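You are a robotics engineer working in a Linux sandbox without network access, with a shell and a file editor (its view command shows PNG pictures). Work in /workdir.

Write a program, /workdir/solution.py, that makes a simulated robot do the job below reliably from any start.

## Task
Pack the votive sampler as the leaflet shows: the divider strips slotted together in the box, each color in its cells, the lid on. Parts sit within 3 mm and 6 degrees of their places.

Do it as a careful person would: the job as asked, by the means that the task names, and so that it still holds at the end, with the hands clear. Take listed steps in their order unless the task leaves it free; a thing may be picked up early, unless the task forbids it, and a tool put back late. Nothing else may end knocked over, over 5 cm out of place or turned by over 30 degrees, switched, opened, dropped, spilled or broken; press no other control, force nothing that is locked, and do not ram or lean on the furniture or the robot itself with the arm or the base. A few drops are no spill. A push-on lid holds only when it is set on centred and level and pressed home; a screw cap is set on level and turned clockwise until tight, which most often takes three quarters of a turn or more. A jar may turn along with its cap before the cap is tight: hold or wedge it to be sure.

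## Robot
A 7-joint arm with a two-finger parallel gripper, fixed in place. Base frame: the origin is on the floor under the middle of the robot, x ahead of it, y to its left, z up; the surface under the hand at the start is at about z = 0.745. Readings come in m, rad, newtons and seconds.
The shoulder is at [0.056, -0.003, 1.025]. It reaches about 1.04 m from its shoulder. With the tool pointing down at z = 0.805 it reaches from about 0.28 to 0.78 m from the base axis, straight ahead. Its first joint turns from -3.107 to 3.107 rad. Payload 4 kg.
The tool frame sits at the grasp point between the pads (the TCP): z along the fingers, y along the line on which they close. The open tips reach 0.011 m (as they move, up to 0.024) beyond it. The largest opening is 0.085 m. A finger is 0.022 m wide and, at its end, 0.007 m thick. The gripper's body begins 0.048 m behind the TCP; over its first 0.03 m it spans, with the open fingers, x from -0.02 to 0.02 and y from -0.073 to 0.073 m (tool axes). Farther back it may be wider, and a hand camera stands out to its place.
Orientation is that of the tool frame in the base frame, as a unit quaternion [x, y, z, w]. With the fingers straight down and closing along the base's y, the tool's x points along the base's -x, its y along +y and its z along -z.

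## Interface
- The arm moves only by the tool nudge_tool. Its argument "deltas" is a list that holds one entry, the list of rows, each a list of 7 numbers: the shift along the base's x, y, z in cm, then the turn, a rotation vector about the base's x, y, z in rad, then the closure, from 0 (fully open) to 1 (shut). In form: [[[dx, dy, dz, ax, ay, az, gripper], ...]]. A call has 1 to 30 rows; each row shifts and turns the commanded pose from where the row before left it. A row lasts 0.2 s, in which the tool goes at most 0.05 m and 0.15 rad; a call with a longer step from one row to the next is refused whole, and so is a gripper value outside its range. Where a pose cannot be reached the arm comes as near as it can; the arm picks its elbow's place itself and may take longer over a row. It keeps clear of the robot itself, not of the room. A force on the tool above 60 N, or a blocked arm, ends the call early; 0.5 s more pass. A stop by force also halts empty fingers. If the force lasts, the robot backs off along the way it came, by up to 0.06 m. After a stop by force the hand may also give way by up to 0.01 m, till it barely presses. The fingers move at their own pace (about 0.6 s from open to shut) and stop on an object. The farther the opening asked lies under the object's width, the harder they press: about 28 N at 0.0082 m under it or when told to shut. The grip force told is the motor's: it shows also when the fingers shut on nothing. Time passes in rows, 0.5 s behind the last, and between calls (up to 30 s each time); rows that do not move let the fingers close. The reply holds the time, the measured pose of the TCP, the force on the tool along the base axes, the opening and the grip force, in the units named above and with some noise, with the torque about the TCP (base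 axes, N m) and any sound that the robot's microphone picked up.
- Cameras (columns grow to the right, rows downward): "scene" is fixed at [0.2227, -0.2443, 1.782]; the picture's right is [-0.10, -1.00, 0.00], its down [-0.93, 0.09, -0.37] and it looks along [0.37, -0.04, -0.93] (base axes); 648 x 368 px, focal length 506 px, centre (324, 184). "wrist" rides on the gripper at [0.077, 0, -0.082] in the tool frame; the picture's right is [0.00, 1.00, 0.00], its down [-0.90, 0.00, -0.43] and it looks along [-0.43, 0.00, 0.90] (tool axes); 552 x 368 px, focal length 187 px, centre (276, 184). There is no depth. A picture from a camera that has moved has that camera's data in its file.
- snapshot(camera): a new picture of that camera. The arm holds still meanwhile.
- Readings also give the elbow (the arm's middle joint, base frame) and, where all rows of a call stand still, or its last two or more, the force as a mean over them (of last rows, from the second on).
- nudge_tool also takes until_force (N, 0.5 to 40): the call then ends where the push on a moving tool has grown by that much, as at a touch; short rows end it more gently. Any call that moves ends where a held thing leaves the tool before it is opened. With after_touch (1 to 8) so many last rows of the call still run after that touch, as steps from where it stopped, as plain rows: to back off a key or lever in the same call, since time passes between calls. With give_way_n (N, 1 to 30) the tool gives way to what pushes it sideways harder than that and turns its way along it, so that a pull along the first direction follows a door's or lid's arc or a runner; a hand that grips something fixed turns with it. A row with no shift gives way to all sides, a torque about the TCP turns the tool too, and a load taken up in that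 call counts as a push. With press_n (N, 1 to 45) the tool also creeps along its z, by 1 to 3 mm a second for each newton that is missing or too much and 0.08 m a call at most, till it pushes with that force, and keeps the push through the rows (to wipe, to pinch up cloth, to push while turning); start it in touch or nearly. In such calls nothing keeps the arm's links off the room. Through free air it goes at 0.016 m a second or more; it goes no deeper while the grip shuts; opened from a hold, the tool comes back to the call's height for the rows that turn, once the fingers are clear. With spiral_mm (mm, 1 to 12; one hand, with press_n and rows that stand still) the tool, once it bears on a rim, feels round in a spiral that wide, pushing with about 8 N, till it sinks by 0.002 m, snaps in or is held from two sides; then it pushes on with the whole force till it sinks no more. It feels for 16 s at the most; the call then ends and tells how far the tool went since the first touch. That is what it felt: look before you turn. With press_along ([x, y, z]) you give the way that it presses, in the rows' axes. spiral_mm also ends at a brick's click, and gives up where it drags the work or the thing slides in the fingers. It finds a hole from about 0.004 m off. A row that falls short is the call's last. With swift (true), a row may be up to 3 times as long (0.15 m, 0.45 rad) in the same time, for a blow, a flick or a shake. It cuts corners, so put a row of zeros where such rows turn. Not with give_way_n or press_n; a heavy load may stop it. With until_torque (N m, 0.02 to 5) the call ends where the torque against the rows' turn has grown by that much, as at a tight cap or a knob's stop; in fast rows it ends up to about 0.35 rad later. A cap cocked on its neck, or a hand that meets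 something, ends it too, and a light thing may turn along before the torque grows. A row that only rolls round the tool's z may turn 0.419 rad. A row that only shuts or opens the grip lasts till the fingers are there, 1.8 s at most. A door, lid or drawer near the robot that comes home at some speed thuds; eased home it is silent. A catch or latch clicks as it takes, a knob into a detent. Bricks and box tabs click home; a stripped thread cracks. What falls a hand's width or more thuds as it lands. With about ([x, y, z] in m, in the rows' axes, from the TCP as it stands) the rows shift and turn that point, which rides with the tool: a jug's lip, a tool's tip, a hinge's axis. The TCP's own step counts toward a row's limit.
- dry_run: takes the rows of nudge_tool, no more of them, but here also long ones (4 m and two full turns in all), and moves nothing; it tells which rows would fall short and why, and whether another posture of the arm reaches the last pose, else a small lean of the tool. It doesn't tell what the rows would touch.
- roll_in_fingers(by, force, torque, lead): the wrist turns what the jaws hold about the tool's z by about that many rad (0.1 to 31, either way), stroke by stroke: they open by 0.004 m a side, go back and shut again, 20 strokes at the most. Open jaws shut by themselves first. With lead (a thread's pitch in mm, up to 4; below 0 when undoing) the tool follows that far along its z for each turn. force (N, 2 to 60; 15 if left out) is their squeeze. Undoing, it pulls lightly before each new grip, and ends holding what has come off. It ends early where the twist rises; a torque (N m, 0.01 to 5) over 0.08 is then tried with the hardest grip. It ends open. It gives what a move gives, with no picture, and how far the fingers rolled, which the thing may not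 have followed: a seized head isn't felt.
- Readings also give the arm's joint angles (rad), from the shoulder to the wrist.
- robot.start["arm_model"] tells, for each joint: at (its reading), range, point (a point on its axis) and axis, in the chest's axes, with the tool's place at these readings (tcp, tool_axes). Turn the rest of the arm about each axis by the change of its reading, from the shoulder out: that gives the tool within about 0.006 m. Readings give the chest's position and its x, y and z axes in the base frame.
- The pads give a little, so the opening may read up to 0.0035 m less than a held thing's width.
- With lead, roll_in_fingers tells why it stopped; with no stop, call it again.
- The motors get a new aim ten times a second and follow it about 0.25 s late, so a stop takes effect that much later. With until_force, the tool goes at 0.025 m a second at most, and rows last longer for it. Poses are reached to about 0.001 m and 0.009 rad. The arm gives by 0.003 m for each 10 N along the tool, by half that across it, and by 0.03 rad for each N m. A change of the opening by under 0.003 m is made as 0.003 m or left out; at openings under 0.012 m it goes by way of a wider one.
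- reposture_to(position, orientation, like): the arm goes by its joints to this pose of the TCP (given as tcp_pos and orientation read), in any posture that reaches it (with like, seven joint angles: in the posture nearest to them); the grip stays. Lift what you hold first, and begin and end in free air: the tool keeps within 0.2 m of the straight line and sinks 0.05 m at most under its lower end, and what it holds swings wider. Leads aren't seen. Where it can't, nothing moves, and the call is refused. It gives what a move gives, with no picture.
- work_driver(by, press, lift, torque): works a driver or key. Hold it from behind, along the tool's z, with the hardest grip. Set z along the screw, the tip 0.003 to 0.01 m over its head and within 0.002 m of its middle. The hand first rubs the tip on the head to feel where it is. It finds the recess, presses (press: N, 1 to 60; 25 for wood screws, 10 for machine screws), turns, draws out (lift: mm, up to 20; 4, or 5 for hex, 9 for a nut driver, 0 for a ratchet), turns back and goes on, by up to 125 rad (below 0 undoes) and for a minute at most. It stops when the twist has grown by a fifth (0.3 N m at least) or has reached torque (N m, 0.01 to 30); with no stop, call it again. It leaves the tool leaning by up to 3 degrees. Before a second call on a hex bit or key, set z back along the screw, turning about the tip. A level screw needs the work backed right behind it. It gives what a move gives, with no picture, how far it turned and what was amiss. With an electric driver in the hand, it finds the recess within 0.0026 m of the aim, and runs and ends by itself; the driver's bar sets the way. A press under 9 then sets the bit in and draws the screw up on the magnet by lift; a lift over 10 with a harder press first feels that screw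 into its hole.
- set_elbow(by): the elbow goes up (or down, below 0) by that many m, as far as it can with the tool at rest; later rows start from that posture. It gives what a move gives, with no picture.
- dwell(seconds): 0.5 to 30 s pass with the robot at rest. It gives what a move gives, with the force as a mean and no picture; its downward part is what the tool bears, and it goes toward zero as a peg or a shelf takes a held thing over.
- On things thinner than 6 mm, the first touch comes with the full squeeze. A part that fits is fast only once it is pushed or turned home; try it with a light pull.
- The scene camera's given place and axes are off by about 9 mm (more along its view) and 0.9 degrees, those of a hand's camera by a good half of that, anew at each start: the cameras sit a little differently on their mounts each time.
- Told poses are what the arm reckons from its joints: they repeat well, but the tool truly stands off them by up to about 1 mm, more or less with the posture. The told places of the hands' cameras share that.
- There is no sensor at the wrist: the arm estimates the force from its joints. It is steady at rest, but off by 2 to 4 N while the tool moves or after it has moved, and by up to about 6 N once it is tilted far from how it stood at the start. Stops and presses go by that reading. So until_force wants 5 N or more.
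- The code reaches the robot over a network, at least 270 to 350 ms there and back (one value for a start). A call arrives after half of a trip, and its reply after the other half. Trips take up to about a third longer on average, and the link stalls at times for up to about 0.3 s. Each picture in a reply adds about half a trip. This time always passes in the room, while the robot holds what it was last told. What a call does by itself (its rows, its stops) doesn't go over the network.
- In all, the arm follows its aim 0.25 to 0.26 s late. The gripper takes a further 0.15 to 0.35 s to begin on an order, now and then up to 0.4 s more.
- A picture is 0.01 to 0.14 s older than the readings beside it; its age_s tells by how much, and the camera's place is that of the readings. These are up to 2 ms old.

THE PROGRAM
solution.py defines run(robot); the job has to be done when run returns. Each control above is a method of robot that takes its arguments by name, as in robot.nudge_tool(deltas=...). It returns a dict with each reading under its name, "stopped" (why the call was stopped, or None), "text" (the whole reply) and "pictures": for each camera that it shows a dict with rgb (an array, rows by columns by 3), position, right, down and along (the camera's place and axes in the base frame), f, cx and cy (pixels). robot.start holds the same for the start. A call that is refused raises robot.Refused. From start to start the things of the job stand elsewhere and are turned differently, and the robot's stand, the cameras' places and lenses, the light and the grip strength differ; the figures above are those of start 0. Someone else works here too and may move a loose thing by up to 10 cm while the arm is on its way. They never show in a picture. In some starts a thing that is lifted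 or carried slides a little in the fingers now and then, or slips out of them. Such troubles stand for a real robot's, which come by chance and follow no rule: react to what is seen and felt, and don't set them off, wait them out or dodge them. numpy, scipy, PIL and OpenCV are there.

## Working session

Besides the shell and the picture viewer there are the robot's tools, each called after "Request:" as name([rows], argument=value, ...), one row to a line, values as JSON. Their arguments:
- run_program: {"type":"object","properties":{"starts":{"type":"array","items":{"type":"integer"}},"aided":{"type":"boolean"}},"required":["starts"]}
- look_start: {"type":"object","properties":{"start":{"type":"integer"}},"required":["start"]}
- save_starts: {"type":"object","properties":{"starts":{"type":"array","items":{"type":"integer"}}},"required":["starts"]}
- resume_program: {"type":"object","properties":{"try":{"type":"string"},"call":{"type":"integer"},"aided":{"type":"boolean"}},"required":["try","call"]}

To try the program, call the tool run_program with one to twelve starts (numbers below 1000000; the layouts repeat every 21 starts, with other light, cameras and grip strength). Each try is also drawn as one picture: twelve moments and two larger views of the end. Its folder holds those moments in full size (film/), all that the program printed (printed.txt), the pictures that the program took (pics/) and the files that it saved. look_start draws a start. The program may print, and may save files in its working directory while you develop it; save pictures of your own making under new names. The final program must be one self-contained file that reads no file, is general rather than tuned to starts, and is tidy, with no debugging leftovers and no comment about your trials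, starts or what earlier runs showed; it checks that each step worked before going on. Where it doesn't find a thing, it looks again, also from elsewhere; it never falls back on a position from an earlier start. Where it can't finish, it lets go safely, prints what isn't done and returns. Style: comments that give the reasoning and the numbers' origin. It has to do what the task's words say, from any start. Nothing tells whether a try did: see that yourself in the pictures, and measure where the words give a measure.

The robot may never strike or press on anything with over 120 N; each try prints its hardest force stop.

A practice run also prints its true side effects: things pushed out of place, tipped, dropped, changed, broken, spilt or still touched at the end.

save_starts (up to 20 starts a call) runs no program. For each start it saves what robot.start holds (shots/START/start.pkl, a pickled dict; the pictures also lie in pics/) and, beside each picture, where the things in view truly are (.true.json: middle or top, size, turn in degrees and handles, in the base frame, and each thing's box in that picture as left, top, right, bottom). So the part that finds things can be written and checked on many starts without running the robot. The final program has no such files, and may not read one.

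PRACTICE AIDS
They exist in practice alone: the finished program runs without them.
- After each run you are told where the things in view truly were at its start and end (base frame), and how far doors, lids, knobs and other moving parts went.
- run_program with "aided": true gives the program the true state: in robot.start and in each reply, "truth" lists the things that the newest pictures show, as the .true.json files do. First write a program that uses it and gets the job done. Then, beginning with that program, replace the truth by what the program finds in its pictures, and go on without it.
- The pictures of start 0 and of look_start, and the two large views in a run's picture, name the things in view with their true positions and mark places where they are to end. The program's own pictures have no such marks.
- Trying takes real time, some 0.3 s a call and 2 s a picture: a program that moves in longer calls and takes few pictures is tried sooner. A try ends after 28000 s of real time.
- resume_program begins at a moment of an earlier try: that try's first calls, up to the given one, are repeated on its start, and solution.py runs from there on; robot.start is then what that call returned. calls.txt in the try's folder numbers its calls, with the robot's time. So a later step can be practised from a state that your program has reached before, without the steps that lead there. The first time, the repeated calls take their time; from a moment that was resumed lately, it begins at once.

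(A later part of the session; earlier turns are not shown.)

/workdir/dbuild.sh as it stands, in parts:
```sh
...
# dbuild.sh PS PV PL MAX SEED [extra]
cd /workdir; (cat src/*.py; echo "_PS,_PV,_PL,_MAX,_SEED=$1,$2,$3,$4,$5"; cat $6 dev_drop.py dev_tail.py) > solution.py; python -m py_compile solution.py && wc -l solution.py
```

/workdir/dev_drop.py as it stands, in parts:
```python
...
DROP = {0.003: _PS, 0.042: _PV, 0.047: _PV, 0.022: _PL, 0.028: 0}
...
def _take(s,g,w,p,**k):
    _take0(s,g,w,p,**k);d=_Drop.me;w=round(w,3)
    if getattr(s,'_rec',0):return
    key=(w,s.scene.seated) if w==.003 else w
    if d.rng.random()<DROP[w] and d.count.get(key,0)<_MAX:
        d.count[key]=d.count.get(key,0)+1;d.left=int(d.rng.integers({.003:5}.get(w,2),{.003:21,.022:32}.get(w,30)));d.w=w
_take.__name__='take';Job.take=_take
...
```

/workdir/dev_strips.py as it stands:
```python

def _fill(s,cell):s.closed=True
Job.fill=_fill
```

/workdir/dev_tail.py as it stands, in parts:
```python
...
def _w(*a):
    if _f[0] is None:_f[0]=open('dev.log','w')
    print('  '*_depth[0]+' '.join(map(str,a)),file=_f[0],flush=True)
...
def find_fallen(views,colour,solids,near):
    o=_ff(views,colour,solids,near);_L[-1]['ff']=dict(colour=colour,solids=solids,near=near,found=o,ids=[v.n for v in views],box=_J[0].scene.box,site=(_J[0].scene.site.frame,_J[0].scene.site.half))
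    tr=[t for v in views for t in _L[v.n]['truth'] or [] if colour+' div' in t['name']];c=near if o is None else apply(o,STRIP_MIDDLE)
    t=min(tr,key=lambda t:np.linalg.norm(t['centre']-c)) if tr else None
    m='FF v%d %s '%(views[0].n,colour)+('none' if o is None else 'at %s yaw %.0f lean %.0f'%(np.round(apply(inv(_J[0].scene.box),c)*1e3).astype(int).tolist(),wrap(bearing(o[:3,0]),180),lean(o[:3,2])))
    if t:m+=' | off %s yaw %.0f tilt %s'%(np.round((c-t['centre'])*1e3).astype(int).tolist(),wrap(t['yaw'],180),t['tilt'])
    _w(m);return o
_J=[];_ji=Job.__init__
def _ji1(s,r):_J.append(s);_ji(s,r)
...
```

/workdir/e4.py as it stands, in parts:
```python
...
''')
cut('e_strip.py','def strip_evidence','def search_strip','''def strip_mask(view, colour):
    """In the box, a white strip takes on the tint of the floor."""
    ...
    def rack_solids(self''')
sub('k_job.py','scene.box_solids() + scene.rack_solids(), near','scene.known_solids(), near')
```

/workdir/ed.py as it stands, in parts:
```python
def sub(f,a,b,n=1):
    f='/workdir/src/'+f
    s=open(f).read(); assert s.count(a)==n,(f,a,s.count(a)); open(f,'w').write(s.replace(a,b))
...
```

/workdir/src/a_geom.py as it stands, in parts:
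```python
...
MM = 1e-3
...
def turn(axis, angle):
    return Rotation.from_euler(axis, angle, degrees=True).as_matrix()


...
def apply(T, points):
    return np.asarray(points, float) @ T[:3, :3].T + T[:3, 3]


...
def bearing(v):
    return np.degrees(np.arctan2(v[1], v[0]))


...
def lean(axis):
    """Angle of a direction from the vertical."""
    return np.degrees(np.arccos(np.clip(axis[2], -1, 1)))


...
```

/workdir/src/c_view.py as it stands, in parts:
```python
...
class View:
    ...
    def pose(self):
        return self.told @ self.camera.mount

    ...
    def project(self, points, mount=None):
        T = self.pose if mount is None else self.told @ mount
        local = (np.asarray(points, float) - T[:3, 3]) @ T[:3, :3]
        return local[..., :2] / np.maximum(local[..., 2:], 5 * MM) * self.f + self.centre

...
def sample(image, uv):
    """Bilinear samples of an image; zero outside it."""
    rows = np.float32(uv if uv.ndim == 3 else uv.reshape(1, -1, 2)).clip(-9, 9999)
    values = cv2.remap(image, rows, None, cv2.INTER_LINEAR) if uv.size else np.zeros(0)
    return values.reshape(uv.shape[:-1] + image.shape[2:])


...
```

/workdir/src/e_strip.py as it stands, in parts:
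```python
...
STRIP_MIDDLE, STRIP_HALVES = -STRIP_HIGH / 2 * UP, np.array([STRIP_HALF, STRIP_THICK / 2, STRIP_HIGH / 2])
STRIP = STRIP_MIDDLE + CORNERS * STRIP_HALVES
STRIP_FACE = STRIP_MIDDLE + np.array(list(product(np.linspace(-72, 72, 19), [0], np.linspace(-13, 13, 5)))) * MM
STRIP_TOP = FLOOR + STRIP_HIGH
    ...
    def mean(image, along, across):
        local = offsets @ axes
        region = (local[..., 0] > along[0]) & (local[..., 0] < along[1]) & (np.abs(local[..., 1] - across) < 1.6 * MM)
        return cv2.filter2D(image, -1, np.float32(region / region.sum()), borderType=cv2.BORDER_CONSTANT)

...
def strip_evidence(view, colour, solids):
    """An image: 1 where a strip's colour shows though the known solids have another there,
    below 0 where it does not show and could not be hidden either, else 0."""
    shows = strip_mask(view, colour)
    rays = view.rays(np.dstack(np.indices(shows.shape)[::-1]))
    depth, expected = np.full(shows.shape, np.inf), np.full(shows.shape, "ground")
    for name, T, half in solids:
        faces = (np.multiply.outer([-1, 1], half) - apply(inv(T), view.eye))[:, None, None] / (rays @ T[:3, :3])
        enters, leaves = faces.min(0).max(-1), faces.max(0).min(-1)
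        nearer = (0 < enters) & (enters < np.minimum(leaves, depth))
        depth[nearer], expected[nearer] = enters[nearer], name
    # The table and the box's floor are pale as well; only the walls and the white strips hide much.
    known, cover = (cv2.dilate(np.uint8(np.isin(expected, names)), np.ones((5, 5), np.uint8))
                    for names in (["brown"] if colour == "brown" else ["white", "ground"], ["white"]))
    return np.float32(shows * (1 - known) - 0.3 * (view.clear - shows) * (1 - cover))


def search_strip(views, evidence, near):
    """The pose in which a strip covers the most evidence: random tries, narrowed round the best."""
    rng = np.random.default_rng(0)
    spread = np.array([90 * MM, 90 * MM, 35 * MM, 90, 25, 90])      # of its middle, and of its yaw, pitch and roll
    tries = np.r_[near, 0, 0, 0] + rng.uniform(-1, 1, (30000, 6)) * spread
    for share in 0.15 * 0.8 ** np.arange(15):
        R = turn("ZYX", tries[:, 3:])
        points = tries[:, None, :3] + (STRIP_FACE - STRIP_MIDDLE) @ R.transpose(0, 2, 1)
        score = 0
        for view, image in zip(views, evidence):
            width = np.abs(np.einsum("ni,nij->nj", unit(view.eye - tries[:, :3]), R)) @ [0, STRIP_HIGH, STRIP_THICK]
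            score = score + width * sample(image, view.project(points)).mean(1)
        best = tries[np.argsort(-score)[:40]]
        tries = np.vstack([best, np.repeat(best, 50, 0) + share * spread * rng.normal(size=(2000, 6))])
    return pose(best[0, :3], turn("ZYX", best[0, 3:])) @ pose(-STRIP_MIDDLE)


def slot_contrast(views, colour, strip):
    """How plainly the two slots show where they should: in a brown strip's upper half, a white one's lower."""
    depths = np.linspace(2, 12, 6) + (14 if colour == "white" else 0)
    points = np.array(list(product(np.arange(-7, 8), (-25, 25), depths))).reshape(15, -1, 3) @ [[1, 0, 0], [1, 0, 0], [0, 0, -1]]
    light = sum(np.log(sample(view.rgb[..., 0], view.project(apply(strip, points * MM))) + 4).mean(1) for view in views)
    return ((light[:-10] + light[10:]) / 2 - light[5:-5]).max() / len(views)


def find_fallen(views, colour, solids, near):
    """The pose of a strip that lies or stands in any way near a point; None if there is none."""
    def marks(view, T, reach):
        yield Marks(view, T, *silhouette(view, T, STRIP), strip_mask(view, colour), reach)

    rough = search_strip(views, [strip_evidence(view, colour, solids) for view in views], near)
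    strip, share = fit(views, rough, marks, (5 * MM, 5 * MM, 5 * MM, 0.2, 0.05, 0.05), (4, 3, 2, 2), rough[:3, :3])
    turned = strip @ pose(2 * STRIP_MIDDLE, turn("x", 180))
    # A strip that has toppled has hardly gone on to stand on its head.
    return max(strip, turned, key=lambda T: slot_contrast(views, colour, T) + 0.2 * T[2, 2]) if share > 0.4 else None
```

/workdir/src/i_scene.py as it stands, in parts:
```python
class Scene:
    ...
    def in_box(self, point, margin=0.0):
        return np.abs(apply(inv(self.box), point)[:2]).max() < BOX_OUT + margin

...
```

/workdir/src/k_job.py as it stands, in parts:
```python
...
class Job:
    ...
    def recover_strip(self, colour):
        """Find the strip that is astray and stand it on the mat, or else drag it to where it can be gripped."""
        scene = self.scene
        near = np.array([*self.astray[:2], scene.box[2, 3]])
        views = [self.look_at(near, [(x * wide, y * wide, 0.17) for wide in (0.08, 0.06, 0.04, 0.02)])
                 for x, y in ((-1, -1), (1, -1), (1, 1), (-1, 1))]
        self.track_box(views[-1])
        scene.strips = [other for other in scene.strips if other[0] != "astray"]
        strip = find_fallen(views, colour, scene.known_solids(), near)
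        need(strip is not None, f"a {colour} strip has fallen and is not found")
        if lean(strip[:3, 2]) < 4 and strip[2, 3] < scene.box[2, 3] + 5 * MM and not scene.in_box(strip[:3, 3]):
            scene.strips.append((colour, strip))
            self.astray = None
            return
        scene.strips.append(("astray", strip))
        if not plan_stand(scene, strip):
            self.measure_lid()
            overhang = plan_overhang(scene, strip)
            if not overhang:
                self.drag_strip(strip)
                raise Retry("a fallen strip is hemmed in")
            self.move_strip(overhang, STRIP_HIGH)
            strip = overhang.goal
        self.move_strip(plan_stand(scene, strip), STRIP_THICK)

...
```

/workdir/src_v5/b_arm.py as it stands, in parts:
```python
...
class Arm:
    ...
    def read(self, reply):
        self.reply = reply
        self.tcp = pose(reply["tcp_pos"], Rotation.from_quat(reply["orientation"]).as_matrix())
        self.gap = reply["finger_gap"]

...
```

View /workdir/pics/a.png

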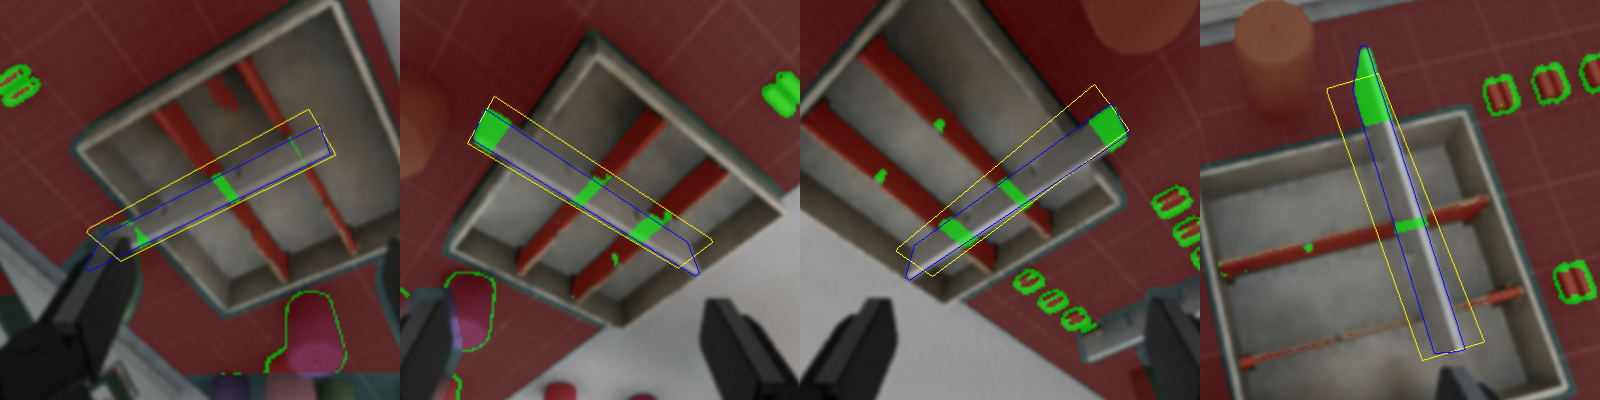

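```bash
cd /workdir && cat > e5.py <<'E'
from ed import *
sub('e_strip.py','''    known, cover = (cv2.dilate(np.uint8(np.isin(expected, names)), np.ones((5, 5), np.uint8))''','''    known, cover = (cv2.dilate(np.uint8(np.isin(expected, names)), np.ones((3, 3), np.uint8))''')
sub('e_strip.py','''    return np.float32(shows * (1 - known) - 0.3 * (view.clear - shows) * (1 - cover))''','''    return cv2.GaussianBlur(np.float32(shows * (1 - known) - (view.clear - shows) * (1 - cover)), (0, 0), 1.2)''')
sub('e_strip.py','''product(np.linspace(-72, 72, 19), [0], np.linspace(-13, 13, 5))''','''product(np.linspace(-71, 71, 37), [0], np.linspace(-11.5, 11.5, 5))''')
sub('e_strip.py','''            score = score + width * sample(image, view.project(points)).mean(1)
''','''            # At first, a try that covers the strip only in part has to count for something.
            values = sample(image, view.project(points))
            score = score + width * np.maximum(values, (1 - 5 * share) * values).mean(1)
''')
sub('e_strip.py','+ 0.2 * T[2, 2])','+ 0.03 * T[2, 2])')
sub('k_job.py','''lean(strip[:3, 2]) < 4 and strip[2, 3] < scene.box[2, 3] + 5 * MM and not scene.in_box(strip[:3, 3]):
            scene.strips.append((colour, strip))''','''lean(strip[:3, 2]) < 6 and strip[2, 3] < scene.box[2, 3] + 5 * MM and not scene.in_box(strip[:3, 3]):
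            scene.strips.append((colour, pose(strip[:3, 3], turn("z", bearing(strip[:3, 0])))))''')
s=open('dev_tail.py').read()
s=s.replace("    _w(m);return o\n","""    if t and globals().get('_CHEAT') and (o is None or np.linalg.norm(c-t['centre'])>.004 or min(abs(lean(o[:3,2])-t['tilt']),abs(180-lean(o[:3,2])-t['tilt']))>8):
        m+=' WRONG';p=np.degrees(np.arcsin(max(0,np.ptp(t['foot_top_z'])-.028*abs(np.cos(np.radians(t['tilt'])))-.003*np.sin(np.radians(t['tilt'])))/.146))
        r=np.degrees(np.arccos(np.clip(np.cos(np.radians(t['tilt']))/np.cos(np.radians(p)),-1,1)));ev=[strip_evidence(v,colour,solids) for v in views]
        o=max((pose(t['centre'],turn('ZYX',[t['yaw'],a*p,b*r]))@pose(-STRIP_MIDDLE) for a in(1,-1) for b in(1,-1)),key=lambda T:slot_contrast(views,colour,T)+sum(sample(e,v.project(apply(T,STRIP_FACE))).mean() for e,v in zip(ev,views)))
    _w(m);return o
""")
s=s.replace("if colour+' div' in t['name']];c=","if colour+' div' in t['name'] and all(np.linalg.norm(t['centre']-T[:3,3])>.005 for n,T,h in solids if h[0]>.07 and h[1]<.002)];c=")
open('dev_tail.py','w').write(s)
s=open('dev_drop.py').read()
s=s.replace("if d.rng.random()<DROP[w] and","if (w!=.003 or s.scene.seated>=globals().get('_FROM',0)) and d.rng.random()<DROP[w] and").replace("{.003:21,.022:32}","{.003:21 if s.scene.seated<2 else 17,.022:32}")
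open('dev_drop.py','w').write(s)
open('dev_white.py','w').write(open('dev_strips.py').read()+'_CHEAT=1;_FROM=2\n')
E
python e5.py; python t54.py '027' | cut -c5-; ./dbuild.sh 1 0 0 2 2 dev_white.py
```

```text
start1001 v15 brown rough [1, 0, -3] fit [0, 0, 0] dyaw 0 lean 100/97 share 0.94 pos 0.95 neg 0.01 slot 0.32/0.01  2.3s 2.4s
start1001 v21 brown rough [1, 0, -1] fit [1, -1, -1] dyaw -0 lean 1/0 share 0.83 pos 0.92 neg 0.01 slot 0.26/-0.02  2.3s 2.4s
start1001 v33 brown rough [1, 0, -1] fit [0, 0, 0] dyaw 0 lean 101/102 share 0.94 pos 0.98 neg 0.00 slot 0.88/0.00  2.4s 2.3s
start1001 v49 brown rough [0, 1, -2] fit [0, 0, 0] dyaw 0 lean 151/151 share 0.75 pos 0.71 neg 0.22 slot 0.24/0.01  2.2s 2.3s
start1004 v19 brown rough [-1, 0, -2] fit [-1, 0, 1] dyaw 0 lean 98/96 share 0.88 pos 0.92 neg 0.00 slot 0.64/0.01  2.3s 2.1s
start1004 v25 brown rough [-1, 0, 0] fit [-1, -1, 0] dyaw -0 lean 1/1 share 0.94 pos 0.91 neg 0.01 slot 0.24/0.00  2.2s 2.2s
start1004 v37 brown rough [-1, 0, 0] fit [0, 0, -2] dyaw -0 lean 14/14 share 0.94 pos 0.87 neg 0.01 slot 0.01/0.01  2.2s 2.0s
start1004 v41 brown rough [-1, 0, 0] fit [-1, 0, 0] dyaw -1 lean 0/0 share 0.92 pos 0.89 neg 0.01 slot 0.23/-0.01  2.1s 2.1s
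start1004 v53 white rough [0, -1, -1] fit [-1, -1, 0] dyaw -0 lean 1/1 share 0.28 pos 0.20 neg 0.00 slot 0.05/0.00  2.3s 2.0s
1966 solution.py
```

Request:
run_program(starts=[1002,1007,1013], aided=true)

```text
start 1002: the program ran to its end; ended at 790 s after 450 calls; force stops 0; side effects: none; picture: runs/028_start1002/film.png
truly, at the start (base frame, m): brown divider strip middle [0.665, -0.228, 0.768], turned 0.0 degrees; white divider strip middle [0.665, -0.261, 0.768], turned 0.0 degrees; brown divider strip middle [0.665, -0.294, 0.768], turned 0.0 degrees; white divider strip middle [0.665, -0.327, 0.768], turned 0.0 degrees; pink votive middle [0.656, 0.238, 0.779], turned -137.0 degrees; pink votive middle [0.637, 0.082, 0.779], turned 4.0 degrees; pink votive middle [0.572, 0.273, 0.779], turned -98.0 degrees; green votive middle [0.559, 0.089, 0.779], turned 48.0 degrees; green votive middle [0.78, -0.14, 0.779], turned 115.0 degrees; green votive middle [0.773, 0.181, 0.779], turned -91.0 degrees; purple votive middle [0.368, 0.143, 0.77], turned -33.0 degrees; purple votive middle [0.665, 0.025, 0.779], turned -90.0 degrees; purple votive middle [0.74, 0.1, 0.779], turned -90.0 degrees; window lid middle [0.624, -0.527, 0.794], turned -111.0 degrees; sampler box middle [0.63, -0.11, 0.771], turned -90.0 degrees; sampler packing board middle [0.675, -0.11, 0.754], turned -90.0 degrees
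truly, at the end (base frame, m): brown divider strip middle [0.655, -0.109, 0.772], turned 90.0 degrees; white divider strip middle [0.631, -0.084, 0.772], turned 0.0 degrees; brown divider strip middle [0.605, -0.109, 0.772], turned 90.0 degrees; white divider strip middle [0.667, -0.283, 0.762], turned 0.0 degrees; pink votive middle [0.656, 0.238, 0.779], turned -137.0 degrees; pink votive middle [0.637, 0.082, 0.779], turned 4.0 degrees; pink votive middle [0.572, 0.273, 0.779], turned -98.0 degrees; green votive middle [0.559, 0.089, 0.779], turned 48.0 degrees; green votive middle [0.78, -0.14, 0.779], turned 115.0 degrees; green votive middle [0.773, 0.181, 0.779], turned -91.0 degrees; purple votive middle [0.368, 0.143, 0.77], turned -33.0 degrees; purple votive middle [0.665, 0.025, 0.779], turned -90.0 degrees; purple votive middle [0.74, 0.1, 0.779], turned -90.0 degrees; window lid middle [0.624, -0.527, 0.794], turned -111.0 degrees; sampler box middle [0.63, -0.11, 0.771], turned -90.0 degrees; sampler packing board middle [0.675, -0.11, 0.754], turned -90.0 degrees
drop 0.003 at 111
place_strip 114 it slipped out of the fingers
drop 0.003 at 141
place_strip 143 it slipped out of the fingers
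recover_strip 193 a fallen strip is hemmed in
recover_strip 255 the fingers met something
recover_strip 317 the fingers met something
recover_strip 379 the fingers met something
recover_strip 447 the fingers met something
Not done, as the fingers met something: 1 strips, 9 votives and the lid are not in their places.

start 1007: the program ran to its end; ended at 762 s after 411 calls; force stops 0; side effects: none; picture: runs/028_start1007/film.png
truly, at the start (base frame, m): brown divider strip middle [0.615, -0.328, 0.768], turned 0.0 degrees; white divider strip middle [0.615, -0.361, 0.768], turned 0.0 degrees; brown divider strip middle [0.615, -0.394, 0.768], turned 0.0 degrees; white divider strip middle [0.615, -0.427, 0.768], turned 0.0 degrees; pink votive middle [0.511, -0.062, 0.779], turned 1.0 degrees; pink votive middle [0.607, -0.06, 0.779], turned -131.0 degrees; pink votive middle [0.555, 0.081, 0.779], turned 91.0 degrees; green votive middle [0.629, 0.099, 0.779], turned -133.0 degrees; green votive middle [0.702, -0.055, 0.779], turned 80.0 degrees; green votive middle [0.816, 0.127, 0.765], turned -94.0 degrees; purple votive middle [0.374, 0.063, 0.77], turned 141.0 degrees; purple votive middle [0.741, -0.199, 0.779], turned 158.0 degrees; purple votive middle [0.711, 0.005, 0.779], turned 92.0 degrees; window lid middle [0.579, -0.605, 0.794], turned 36.0 degrees; sampler box middle [0.58, -0.21, 0.771], turned -90.0 degrees; sampler packing board middle [0.625, -0.21, 0.754], turned -90.0 degrees
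truly, at the end (base frame, m): brown divider strip middle [0.606, -0.212, 0.772], turned 90.0 degrees; white divider strip middle [0.58, -0.187, 0.772], turned 0.0 degrees; brown divider strip middle [0.556, -0.212, 0.772], turned 90.0 degrees; white divider strip middle [0.581, -0.237, 0.772], turned 0.0 degrees; pink votive middle [0.511, -0.062, 0.779], turned 1.0 degrees; pink votive middle [0.555, 0.081, 0.779], turned 91.0 degrees; green votive middle [0.629, 0.099, 0.779], turned -133.0 degrees; purple votive middle [0.374, 0.063, 0.77], turned 141.0 degrees; purple votive middle [0.741, -0.199, 0.779], turned 158.0 degrees; window lid middle [0.579, -0.605, 0.794], turned 36.0 degrees; sampler box middle [0.58, -0.211, 0.771], turned -90.0 degrees; sampler packing board middle [0.625, -0.21, 0.754], turned -90.0 degrees; votive sampler leaflet middle [0.88, -0.21, 0.878], turned -90.0 degrees
drop 0.003 at 90
place_strip 92 it slipped out of the fingers
drop 0.003 at 158
place_strip 160 it slipped out of the fingers
drop 0.003 at 260
place_strip 262 a pose was out of reach
drop 0.003 at 337
place_strip 339 it slipped out of the fingers
The sampler is packed.

start 1013: the program ran to its end; ended at 911 s after 478 calls; force stops 0; side effects: none; picture: runs/028_start1013/film.png
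truly, at the start (base frame, m): brown divider strip middle [0.615, -0.228, 0.768], turned 0.0 degrees; white divider strip middle [0.615, -0.261, 0.768], turned 0.0 degrees; brown divider strip middle [0.615, -0.294, 0.768], turned 0.0 degrees; white divider strip middle [0.615, -0.327, 0.768], turned 0.0 degrees; pink votive middle [0.607, 0.261, 0.779], turned 83.0 degrees; pink votive middle [0.67, 0.017, 0.779], turned -86.0 degrees; pink votive middle [0.521, 0.188, 0.779], turned -112.0 degrees; green votive middle [0.462, 0.111, 0.773], turned -28.0 degrees; green votive middle [0.604, 0.037, 0.779], turned -8.0 degrees; green votive middle [0.762, 0.235, 0.779], turned -121.0 degrees; purple votive middle [0.548, 0.113, 0.779], turned -98.0 degrees; purple votive middle [0.705, -0.045, 0.779], turned -176.0 degrees; purple votive middle [0.712, 0.098, 0.779], turned 71.0 degrees; window lid middle [0.546, -0.487, 0.794], turned -115.0 degrees; sampler box middle [0.58, -0.11, 0.771], turned -90.0 degrees; sampler packing board middle [0.625, -0.11, 0.754], turned -90.0 degrees
truly, at the end (base frame, m): brown divider strip middle [0.605, -0.111, 0.772], turned 90.0 degrees; white divider strip middle [0.612, 0.13, 0.768], turned 134.0 degrees; brown divider strip middle [0.555, -0.111, 0.772], turned 90.0 degrees; white divider strip middle [0.618, -0.201, 0.758], turned 0.0 degrees; pink votive middle [0.607, 0.261, 0.779], turned 83.0 degrees; pink votive middle [0.67, 0.017, 0.779], turned -85.0 degrees; pink votive middle [0.521, 0.188, 0.779], turned -112.0 degrees; green votive middle [0.462, 0.111, 0.773], turned -28.0 degrees; green votive middle [0.604, 0.037, 0.779], turned -8.0 degrees; green votive middle [0.762, 0.235, 0.779], turned -121.0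 degrees; purple votive middle [0.548, 0.113, 0.779], turned -98.0 degrees; purple votive middle [0.705, -0.045, 0.779], turned -176.0 degrees; purple votive middle [0.712, 0.098, 0.779], turned 71.0 degrees; window lid middle [0.546, -0.487, 0.793], turned -115.0 degrees; sampler box middle [0.58, -0.11, 0.771], turned -90.0 degrees; sampler packing board middle [0.625, -0.11, 0.754], turned -90.0 degrees
drop 0.003 at 92
place_strip 94 it slipped out of the fingers
drop 0.003 at 169
place_strip 171 it slipped out of the fingers
recover_strip 215 a fallen strip is hemmed in
recover_strip 278 a fallen strip is hemmed in
recover_strip 347 a fallen strip is hemmed in
recover_strip 413 a fallen strip is hemmed in
recover_strip 475 a fallen strip is hemmed in
Not done, as a fallen strip is hemmed in: 2 strips, 9 votives and the lid are not in their places.
```

```bash
cd /workdir && ls && wc -l src/* && ls runs | tail -20 && cat build.sh dbuild.sh ff.sh
```

```text
__pycache__
at.sh
ba0.py
ba1.py
base.py
build.sh
dbuild.sh
dev_collect.py
dev_drop.py
dev_land.py
dev_strips.py
dev_tail.py
dev_white.py
devlib.py
e1.py
e2.py
e3.py
e4.py
e5.py
ed.py
ff.sh
h0.npy
h1.npy
iksim.py
judge.py
lands.py
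lg.sh
m2.py
mc.py
mc2.sh
mcw.py
meas.py
mont.py
o1.npy
pics
runs
sh.py
shots
show.py
site0.pkl
slides.py
slipouts.py
solution.py
solution_dev_010.py
src
src_v0
src_v1
src_v2
src_v3
src_v4
src_v5
start0
survey.py
t1.py
t10.py
t11.py
t12.py
t13.py
t14.py
t15.py
t16.py
t17.py
t18.py
t19.py
t2.py
t20.py
t21.py
t22.py
t23.py
t24.py
t25.py
t26.py
t27.py
t28.py
t29.py
t3.py
t30.py
t31.py
t32.py
t33.py
t4.py
t40.py
t41.py
t42.py
t43.py
t44.py
t5.py
t50.py
t51.py
t52.py
t53.py
t54.py
t55.py
t6.py
t7.py
t8.py
t9.py
util.py
  224 src/a_geom.py
   77 src/b_arm.py
  212 src/c_view.py
   78 src/d_box.py
  152 src/e_strip.py
  111 src/f_votive.py
   41 src/g_lid.py
   63 src/h_site.py
   87 src/i_scene.py
  243 src/j_plan.py
  554 src/k_job.py
 1842 total
023_start18
023_start7
024_start1001
024_start1002
024_start1004
024_start1007
024_start1013
024_start116
025_start1001
025_start1002
025_start1004
025_start1007
025_start116
026_start1001
026_start1004
027_start1001
027_start1004
028_start1002
028_start1007
028_start1013
#!/bin/bash
cd /workdir
if [ "$1" = final ]; then cat src/*.py > solution.py; else cat src/*.py $2 dev_tail.py > solution.py; fi
python -m py_compile solution.py && wc -l solution.py
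#!/bin/bash
# dbuild.sh PS PV PL MAX SEED [extra]
cd /workdir; (cat src/*.py; echo "_PS,_PV,_PL,_MAX,_SEED=$1,$2,$3,$4,$5"; cat $6 dev_drop.py dev_tail.py) > solution.py; python -m py_compile solution.py && wc -l solution.py
#!/bin/bash
for r in /workdir/runs/$1_*; do echo ${r##*/}; grep -E "FF|> (move_strip|drag)|^ *! (move|drag)|DROP" $r/dev.log | sed -E 's/^ +//; s/\.[0-9]([ |\]])/\1/g' | cut -c1-130 | head -${2:-24}; done
```

```bash
cd /workdir && cat src/a_geom* src/b_arm* src/c_view*
```

```text
"""Pack the votive sampler: four divider strips, nine votives, the lid.

Everything is located with the wrist camera, whose seat on the gripper is
calibrated on the box at the outset. Lengths are in metres and angles in
degrees unless a name says otherwise; a pose is a 4 x 4 matrix.
"""
from collections import namedtuple
from contextlib import suppress
from functools import lru_cache, partial
from itertools import product

import cv2
import numpy as np
from scipy.spatial.transform import Rotation

MM = 1e-3
UP = np.array([0.0, 0.0, 1.0])
CORNERS = np.array(list(product((-1, 1), repeat=3)))

# The leaflet, for a box whose label faces the robot: the brown strips run
# parallel to the label, the white ones across; then the votives go in row by
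# row from the back, each row listed from left to right.
LEAFLET = (("pink", "green", "purple"),
           ("purple", "pink", "green"),
           ("green", "purple", "pink"))

# Sizes of the kit, measured in rectified close-ups. The box's frame lies in the
# middle of its rim, with x away from the robot and z up.
RIM_Z = 0.788                 # only a first guess: the calibration measures it
FLOOR, BOARD, TABLE = -30 * MM, -34 * MM, -43 * MM    # heights under the rim
BOX_IN, BOX_TOP, BOX_OUT = 73.5 * MM, 75 * MM, 76.5 * MM   # half widths: inside, flat of the rim, outside
RIM_BEVEL = 3.5 * MM          # depth of the chamfer round the outside of the rim
PITCH = 50 * MM               # from cell to cell, and from divider to divider
STRIP_HALF, STRIP_THICK, STRIP_HIGH = 73 * MM, 3 * MM, 28 * MM
R_FOOT, R_TOP, VOTIVE_HIGH, WICK = 19.9 * MM, 21 * MM, 47.3 * MM, 8 * MM
LID_HALF, WINDOW_HALF, RIBBON_HALF = 80.5 * MM, 68.5 * MM, 7.2 * MM
LID_HIGH, KNOB_HIGH, KNOB_R = 60 * MM, 20 * MM, 11 * MM

# The arm, from its joint model.
SHOULDER = np.array([0.06, 0.0, 1.025])
UPPER_ARM, FOREARM, WRIST_TO_TCP = 0.421, 0.314, 0.3095
FULL_GAP = 85 * MM
CAMERA_SEAT = np.array([0.077, 0.0, -0.082])
FINGERS_DOWN = np.diag([1.0, -1.0, -1.0])


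class Retry(Exception):
    """A step did not work: the job looks again and repeats it."""


# ---------------------------------------------------------------- geometry

def unit(v):
    return v / np.linalg.norm(v, axis=-1, keepdims=True)


def wrap(angle, period=360.0):
    return (angle + period / 2) % period - period / 2


def pose(p=(0, 0, 0), R=None):
    T = np.eye(4)
    T[:3, 3] = p
    if R is not None:
        T[:3, :3] = R
    return T


def turn(axis, angle):
    return Rotation.from_euler(axis, angle, degrees=True).as_matrix()


def twist(v):
    """The pose made of a shift v[:3] and a rotation vector v[3:] (rad)."""
    return pose(v[:3], Rotation.from_rotvec(v[3:6]).as_matrix())


def inv(T):
    return pose(-T[:3, :3].T @ T[:3, 3], T[:3, :3].T)


def apply(T, points):
    return np.asarray(points, float) @ T[:3, :3].T + T[:3, 3]


def shifted(T, d):
    return pose(T[:3, 3] + d, T[:3, :3])


def at_height(T, z):
    return shifted(T, (z - T[2, 3]) * UP)


def misfit(A, B):
    """Distance and angle between two poses."""
    angle = Rotation.from_matrix(A[:3, :3].T @ B[:3, :3]).magnitude()
    return np.linalg.norm(A[:3, 3] - B[:3, 3]), np.degrees(angle)


def blend(A, B, share):
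    """The pose that lies `share` of the way from A to B."""
    step = inv(A) @ B
    return A @ twist(share * np.r_[step[:3, 3], Rotation.from_matrix(step[:3, :3]).as_rotvec()])


def bearing(v):
    return np.degrees(np.arctan2(v[1], v[0]))


def outward(point):
    """The heading that leads away from the robot at a point."""
    return bearing(point - SHOULDER)


def lean(axis):
    """Angle of a direction from the vertical."""
    return np.degrees(np.arccos(np.clip(axis[2], -1, 1)))


def hand(heading, tilt=0.0, roll=0.0):
    """Tool axes with the camera's side toward `heading`; `tilt` swings the
    fingertips from straight down toward that side, about the closing line."""
    return turn("ZYX", [heading, -tilt, roll]) @ FINGERS_DOWN


def hand_angles(T):
    """The inverse of hand(). The last joint's stop lies where the camera faces
    the robot, so the heading is counted from the direction away from it."""
    R = T[:3, :3] @ FINGERS_DOWN
    away = outward(T[:3, 3])
    return np.array([away + wrap(bearing(R[:, 0]) - away), 90 - lean(R[:, 0]), bearing(R[2, :0:-1])])


def wrist(T):
    """The middle of the wrist, from the shoulder."""
    return T[:3, 3] - WRIST_TO_TCP * T[:3, 2] - SHOULDER


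def between(A, B, count):
    """Poses from A (left out) to B. The wrist goes round the robot on an arc, which keeps it in reach,
    the TCP rises evenly, and the hand turns the way that the last joint allows."""
    ends = [[np.hypot(*wrist(T)[:2]), bearing(wrist(T)), T[2, 3], *hand_angles(T)] for T in (A, B)]
    poses = []
    for radius, direction, z, *angles in np.linspace(*ends, count + 1)[1:]:
        R = hand(*angles)
        poses.append(at_height(pose(SHOULDER + radius * turn("z", direction)[:, 0] + WRIST_TO_TCP * R[:, 2], R), z))
    return poses


def spaced(A, B, length, angle):
    """The way from A to B in steps no longer than `length` and `angle`."""
    rough = np.array([A, *between(A, B, 8)])[:, :3, 3]
    longest = np.linalg.norm(np.diff(rough, axis=0), axis=1).max()
    return between(A, B, int(max(8 * longest / length, np.abs(hand_angles(B) - hand_angles(A)).sum() / angle)) + 1)


def wrist_bend(T):
    """With the elbow up: how far the hand is bent down from the forearm's line, and how far to the side."""
    arm = wrist(T)
    d = np.linalg.norm(arm)
    along = min((UPPER_ARM ** 2 - FOREARM ** 2 + d * d) / (2 * d), UPPER_ARM)
    elbow = along * arm / d + np.sqrt(UPPER_ARM ** 2 - along ** 2) * unit(UP - arm[2] * arm / d ** 2)
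    forearm, left = unit(arm - elbow), unit(np.cross(UP, arm))
    down, ahead, side = np.array([np.cross(left, forearm), forearm, left]) @ T[:3, 2]
    return np.degrees([np.arctan2(down, ahead), np.arcsin(abs(side))])


def reachable(T, slack=0.0):
    """Whether the arm takes this pose, elbow up, well inside its joint ranges.
    A `slack` of 1 gives 12 mm and 5 degrees more, for poses that are only passed through."""
    arm, give = wrist(T), 12 * MM * slack
    # Folded, the arm spans 0.25 m; stretched, 0.735 m.
    if not 0.31 - give < np.linalg.norm(arm) < 0.715 + give or np.hypot(*arm[:2]) < 0.26 - give:
        return False
    # A hand that points sideways makes the elbow swing far out, the sooner the straighter the wrist is.
    bend, side = wrist_bend(T)
    return (bend < 105 + 5 * slack and side < 8 + 5 * slack + np.clip(bend, 2, 22)
            and abs(hand_angles(T)[0] - outward(T[:3, 3])) < 140)


def eased(T):
    """The pose with the hand tilted toward upright until it can be turned freely: wrist bent down, and little to the side."""
    heading, tilt, roll = hand_angles(T)
    for share in np.linspace(1, 0, 11):
        P = pose(T[:3, 3], hand(heading, share * tilt, share * roll))
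        bend, side = wrist_bend(P)
        if bend > 20 and side < 15 and reachable(P, 1):
            return P
    return T


def tip_reach(gap):
    """How far the fingertips stand beyond the TCP; they swing on 57 mm links."""
    return 24 * MM - 57 * MM * (1 - np.sqrt(1 - ((gap / 2 - 5 * MM) / (57 * MM)) ** 2))


def gripper_parts(gap):
    """Fingers and linkages as prisms in the tool frame: (half width in x, outline in y, z)."""
    a, tip = gap / 2, tip_reach(gap)
    knuckle = tip - 37.5 * MM
    finger = [(a, tip), (a + 7 * MM, tip), (a + 14 * MM, knuckle), (a, knuckle)]
    linkage = [(a + MM, knuckle), (a + 15 * MM, knuckle), (a + 31 * MM, tip - 55 * MM),
               (62 * MM + a / 4, -78 * MM), (5 * MM, -78 * MM)]
    return [(width, np.array(outline) * [side, 1])
            for side in (1, -1) for width, outline in ((11 * MM, finger), (18 * MM, linkage))]


@lru_cache
def hand_shape(gap):
    """The hand as balls (x, y, z, radius) in the tool frame; on the fingers they shrink to points."""
    balls = [(0, 0, -0.085, 0.038)] + [(0, 0, z, 0.048) for z in np.arange(-0.12, -0.33, -0.03)]
    balls += [(0.085, y, -0.097, 0.024) for y in (-0.03, 0, 0.03)] + [(0.05, 0, -0.11, 0.03)]      # the camera
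    for width, outline in gripper_parts(gap):
        for a, b in zip(outline, np.roll(outline, -1, 0)):
            edge = np.linspace(a, b, int(np.linalg.norm(b - a) / (7 * MM)) + 1, endpoint=False)
            balls += [(x, y, z, 0) for x in np.linspace(-width, width, 5) for y, z in edge]
    return np.array(balls)


def camera_at(eye, heading, tilt):
    """The tool pose that puts the wrist camera at `eye`."""
    R = hand(heading, tilt)
    return pose(eye - R @ CAMERA_SEAT, R)


# --------------------------------------------------------------------- arm

class Arm:
    """Absolute moves on top of the robot's relative rows."""

    def __init__(self, robot):
        self.robot = robot
        self.camera = Camera()
        self.closure = 0.0
        self.read(robot.start)
        self.aim = self.tcp         # where the robot is believed to be commanded

    def read(self, reply):
        self.reply = reply
        self.tcp = pose(reply["tcp_pos"], Rotation.from_quat(reply["orientation"]).as_matrix())
        self.gap = reply["finger_gap"]

    def move(self, goal, speed=0.2, touch=None):
        """Go to a pose; with `touch` (N), stop at such a push. Tells whether it was reached."""
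        # A row lasts 0.2 s and may turn by 8.6 degrees.
        path = [self.aim] + spaced(self.aim, goal, 0.2 * speed, 8)
        rows = [[*map(float, (B - A)[:3, 3] * 100), *map(float, Rotation.from_matrix(B[:3, :3] @ A[:3, :3].T).as_rotvec()),
                 self.closure] for A, B in zip(path, path[1:])]
        options = {"until_force": touch} if touch else {}
        for k in range(0, len(rows), 30):
            self.read(self.robot.nudge_tool(deltas=[rows[k:k + 30]], **options))
            if self.reply["stopped"]:
                self.aim = self.tcp
                return False
        off, turned = misfit(self.tcp, goal)
        # Friction leaves up to a millimetre; more means that the command has ended elsewhere.
        self.aim = self.tcp if off > 1.5 * MM or turned > 1 else blend(goal, self.tcp, 0.2)
        return off < 5 * MM and turned < 2.5

    def settle(self, goal):
        """Go to a pose in free air, and once more if it was missed by more than friction explains."""
        for _ in range(2):
            arrived = self.move(goal, speed=0.1)
            if misfit(self.tcp, goal)[0] < 0.7 * MM:
                break
            self.aim = blend(self.aim, self.tcp, 0.5)
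        return arrived

    def grip(self, gap):
        """Drive the fingers to an opening (0 shuts them hard); tells where they stopped."""
        self.closure = float(np.clip(1 - gap / FULL_GAP, 0, 1))
        self.read(self.robot.nudge_tool(deltas=[[[0, 0, 0, 0, 0, 0, self.closure]] * 2]))
        return self.gap

    def raise_elbow(self):
        """Over many moves the elbow drifts to the side, toward the walls: bring it back over the arm's line."""
        left = unit(np.cross(UP, wrist(self.tcp)))
        if abs((self.reply["elbow"] - SHOULDER) @ left) > 0.08 and wrist_bend(self.tcp)[0] > 15:
            self.read(self.robot.set_elbow(by=0.3))
            self.aim = self.tcp

    def reposture(self, goal):
        """Go to a pose by the joints, in the plain posture: elbow up, neither shoulder nor wrist turned over."""
        plain = [float(np.radians(outward(goal[:3, 3]))), 0.1, 0, 2.1, 0, 0.3, 0]
        self.read(self.robot.reposture_to(position=goal[:3, 3].tolist(), like=plain,
                                          orientation=Rotation.from_matrix(goal[:3, :3]).as_quat().tolist()))
        self.aim = self.tcp

    def untwist(self, spot):
        """Near its straight position the wrist may turn over, and its joints then run into
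        their stops. If so, take the plain posture again, in free air at `spot`."""
        if abs(self.reply["joint angles"][4]) > np.radians(100):
            self.move(at_height(self.aim, spot[2]))
            self.move(eased(self.aim))
            self.move(pose(spot, hand(outward(spot), 10)))
            # With the wrist nearly straight, turning it back hardly swings the tool.
            self.reposture(pose(spot, hand(outward(spot), 35)))

    def look(self):
        return View(self.robot.snapshot(camera="wrist")["pictures"]["wrist"], self.tcp, self.gap, self.camera)


# ---------------------------------------------------------------- pictures

# The colours in the room, as log(red / green) and log(blue / green) after white
# balance. These ratios hardly change with the shading.
COLOURS = {"pink": (0.33, 0.06), "purple": (0.17, 0.42), "green": (-0.23, -0.31),
           "mat": (-0.33, 0.0), "lid": (-0.46, -0.26), "ribbon": (0.2, -0.64),
           "brown": (0.2, -0.35), "cream": (0.06, -0.13), "white": (0.0, 0.0), "label": (0.62, -0.07)}


class Camera:
    """What is learned about the wrist camera in this start."""

    def __init__(self):
        self.mount = np.eye(4)      # its true seat, seen from its told one
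        self.gains = np.ones(3)     # undo its colour cast


class View:
    """A wrist picture with the pose that it was taken from."""

    def __init__(self, picture, tcp, gap, camera):
        self.raw = np.asarray(picture["rgb"], np.float32)
        axes = np.column_stack([picture["right"], picture["down"], picture["along"]])
        self.told = pose(picture["position"], Rotation.from_matrix(axes).as_matrix())
        self.f = picture["f"]
        self.centre = np.array([picture["cx"], picture["cy"]]) - 0.5    # pixel middles lie at whole numbers
        self.tcp, self.gap, self.camera = tcp, gap, camera
        self.cache = {}

    @property
    def pose(self):
        return self.told @ self.camera.mount

    @property
    def eye(self):
        return self.pose[:3, 3]

    def project(self, points, mount=None):
        T = self.pose if mount is None else self.told @ mount
        local = (np.asarray(points, float) - T[:3, 3]) @ T[:3, :3]
        return local[..., :2] / np.maximum(local[..., 2:], 5 * MM) * self.f + self.centre

    def rays(self, uv):
        uv = (np.asarray(uv, float) - self.centre) / self.f
        return np.concatenate([uv, np.ones_like(uv[..., :1])], -1) @ self.pose[:3, :3].T

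    def on_level(self, uv, z):
        """Where the rays through these pixels meet the height z."""
        rays = self.rays(uv)
        return self.eye + rays * (z - self.eye[2]) / np.minimum(rays[..., 2:], -0.05)

    def kept(self, name, make):
        """A derived image, made once for each state of the camera's calibration."""
        key = (name, self.camera.mount.tobytes(), self.camera.gains.tobytes())
        if key not in self.cache:
            self.cache[key] = make()
        return self.cache[key]

    @property
    def rgb(self):
        """White-balanced, with the grain smoothed."""
        return self.kept("rgb", lambda: cv2.GaussianBlur(self.raw * self.camera.gains.astype(np.float32), (0, 0), 0.6))

    @property
    def clear(self):
        """1 where the gripper does not cover the picture."""
        def make():
            covered = np.zeros(self.raw.shape[:2], np.uint8)
            palm = (20 * MM, np.array([(y, z) for y in (-45 * MM, 45 * MM) for z in (-48 * MM, -78 * MM)]))
            for width, outline in gripper_parts(self.gap) + [palm]:
                covered |= self.outline(apply(self.tcp, [(x, y, z) for x in (-width, width) for y, z in outline]))
            covered[[0, -1], :] = covered[:, [0, -1]] = 1
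            return np.float32(1 - cv2.dilate(covered, np.ones((7, 7), np.uint8)))
        return self.kept("clear", make)

    def sees(self, uv):
        return sample(self.clear, uv) > 0.99

    def outline(self, corners):
        """The picture of a convex thing, as a mask."""
        hull = cv2.convexHull(self.project(corners).clip(-999, 1999).round().astype(np.int32))
        return cv2.fillConvexPoly(np.zeros(self.raw.shape[:2], np.uint8), hull, 1)

    def mask(self, *names):
        """1 where the nearest of the known colours is one of these."""
        def labels():
            logs = np.log(self.rgb + 4)
            chroma = logs[..., None, ::2] - logs[..., None, 1:2]
            return ((chroma - np.float32(list(COLOURS.values()))) ** 2).sum(-1).argmin(-1)
        wanted = np.isin(list(COLOURS), names)
        return self.kept(names, lambda: np.float32(wanted[self.kept("labels", labels)] * self.clear))

    def from_above(self, image, grid, z):
        """An image resampled on a grid of base x, y at the height z."""
        return sample(image, self.project(np.dstack([grid, np.full(grid.shape[:2], z)])))


def sample(image, uv):
    """Bilinear samples of an image; zero outside it."""
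    rows = np.float32(uv if uv.ndim == 3 else uv.reshape(1, -1, 2)).clip(-9, 9999)
    values = cv2.remap(image, rows, None, cv2.INTER_LINEAR) if uv.size else np.zeros(0)
    return values.reshape(uv.shape[:-1] + image.shape[2:])


def floor_grid(middle, half, step):
    """Base x, y on a square grid."""
    n = int(half / step)
    return middle[:2] + step * np.stack(np.mgrid[-n:n + 1, -n:n + 1], -1)


def balance(view):
    """The grey table is the commonest bright thing in an overview: make it neutral."""
    pixels = view.raw[view.clear > 0]
    light = pixels.sum(1)
    low, high = np.percentile(light, [60, 90])
    view.camera.gains = 150 / np.median(pixels[(light >= low) & (light <= high)], axis=0)


# ----------------------------------------------------------- fitting models

LEVEL = (20 * MM, 20 * MM, 0, 0, 0, 0.2)                # the freedom of a thing that stands flat (m, rad)
LOOSE = (20 * MM, 20 * MM, 10 * MM, 0.1, 0.1, 0.2)      # and of one that may lean


def straight_edge(view, T, start, end, out, count):
    """Points along a model's edge, and its normals in the picture."""
    points = np.linspace(start, end, count)
    uv = view.project(apply(T, points))
    normal = unit(view.project(apply(T, points + 0.01 * (end - start))) - uv)[:, ::-1] * [1, -1]
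    side = np.sum((view.project(apply(T, points + MM * out)) - uv) * normal, 1)
    return points, normal * np.where(side < 0, -1, 1)[:, None]


def silhouette(view, T, corners):
    """Points about 3 px apart on the outline of a convex model, and its normals in the picture."""
    uv = view.project(apply(T, corners))
    a = cv2.convexHull(np.float32(uv), returnPoints=False)[:, 0]
    b = np.roll(a, -1)
    length = np.linalg.norm(uv[b] - uv[a], axis=1)
    counts = np.clip(np.round(length / 3), 1, 60).astype(int)
    share = np.concatenate([(np.arange(n) + 0.5) / n for n in counts])[:, None]
    a, b = np.repeat(a, counts), np.repeat(b, counts)
    return corners[a] + share * (corners[b] - corners[a]), unit(uv[b] - uv[a])[:, ::-1] * [1, -1]


class Marks:
    """The edges found in one view near a model's points: where, within `reach`
    pixels along the normals, the colours of `mask` end. No edge is expected
    beside the colours named in `hidden`; with `by_hue`, changes of shade do not count."""

    def __init__(self, view, T, points, normal, mask, reach, hidden=(), by_hue=False):
        uv = view.project(apply(T, points))
        steps = np.arange(-reach - 2, reach + 2.01, 0.25)
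        line = uv[:, None] + steps[:, None] * normal[:, None]
        along = normal[:, None, ::-1] * [1, -1]
        rgb, inside = (sum(sample(image, line + k * along) for k in (-0.7, 0, 0.7)) / 3 for image in (view.rgb, mask))
        rgb = 300 * rgb / (rgb.sum(2, keepdims=True) + 10) if by_hue else rgb
        steps = steps[8:-8]
        ends = np.clip(inside[:, :-16] - inside[:, 16:], 0, 1)
        contrast = np.linalg.norm(rgb[:, 5:-11] - rgb[:, 11:-5], axis=2) * (ends > 0.3)
        best = (contrast * ends / (1 + (steps / reach) ** 2)).argmax(1)
        # The centroid of the contrast's peak places the edge to a fraction of a pixel.
        peak = contrast * (np.abs(np.arange(len(steps)) - best[:, None]) <= 5)
        weight = np.clip(peak - 0.7 * peak.max(1, keepdims=True), 0, None)
        found = uv + (weight @ steps / (weight.sum(1) + 1e-9))[:, None] * normal
        in_sight = view.sees(uv - 2 * normal) & view.sees(uv + 2 * normal)
        if hidden:
            in_sight &= sample(view.mask(*hidden), uv + 4 * normal) < 0.5
        good = in_sight & view.sees(found + 2 * normal) & (peak.max(1) > 5) & (np.abs(steps[best]) < reach)
        self.view, self.expected = view, in_sight.sum()
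        self.points, self.found, self.normal = points[good], found[good], normal[good]

    def errors(self, T, mount=None):
        return np.sum((self.view.project(apply(T, self.points), mount) - self.found) * self.normal, 1)


def solve(errors, v, give, scale):
    """Robust Gauss-Newton from `v`. `give` is how far from zero each unknown may
    plausibly lie (0 holds it), `scale` the error at which trust halves."""
    free = np.flatnonzero(give)
    prior = (0.5 / np.asarray(give)[free]) ** 2
    v = np.array(v, float)
    for _ in range(5):
        e = errors(v)
        J = np.column_stack([(errors(v + 1e-6 * step) - e) / 1e-6 for step in np.eye(len(v))[free]])
        w = 1 / (1 + (e / scale) ** 2)
        v[free] -= np.linalg.solve(J.T @ (w[:, None] * J) + np.diag(prior), J.T @ (w * e) + prior * v[free])
    return v


def fit(views, T, find_marks, give, reaches, axes=np.eye(3)):
    """Move the pose T, by shifts and turns about `axes`, onto the edges in the views.

    Returns it with the share of the edges in sight that then fit."""
    frame = pose(T[:3, 3], axes)
    local = inv(frame) @ T

    def errors(v):
        # Blur widens a thing on all sides alike: that is the seventh unknown, in pixels.
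        moved = frame @ twist(v) @ local
        return np.concatenate([m.errors(moved) for m in marks]) + v[6]

    v = np.zeros(7)
    for reach in reaches:
        marks = [m for view in views for m in find_marks(view, T, reach)]
        if sum(len(m.points) for m in marks) < 8:
            return T, 0.0
        v = solve(errors, v, [*give, 0.1], 0.25 * reach)
        T = frame @ twist(v) @ local
    return T, np.sum(np.abs(errors(v)) < 1.2) / sum(m.expected for m in marks)
```

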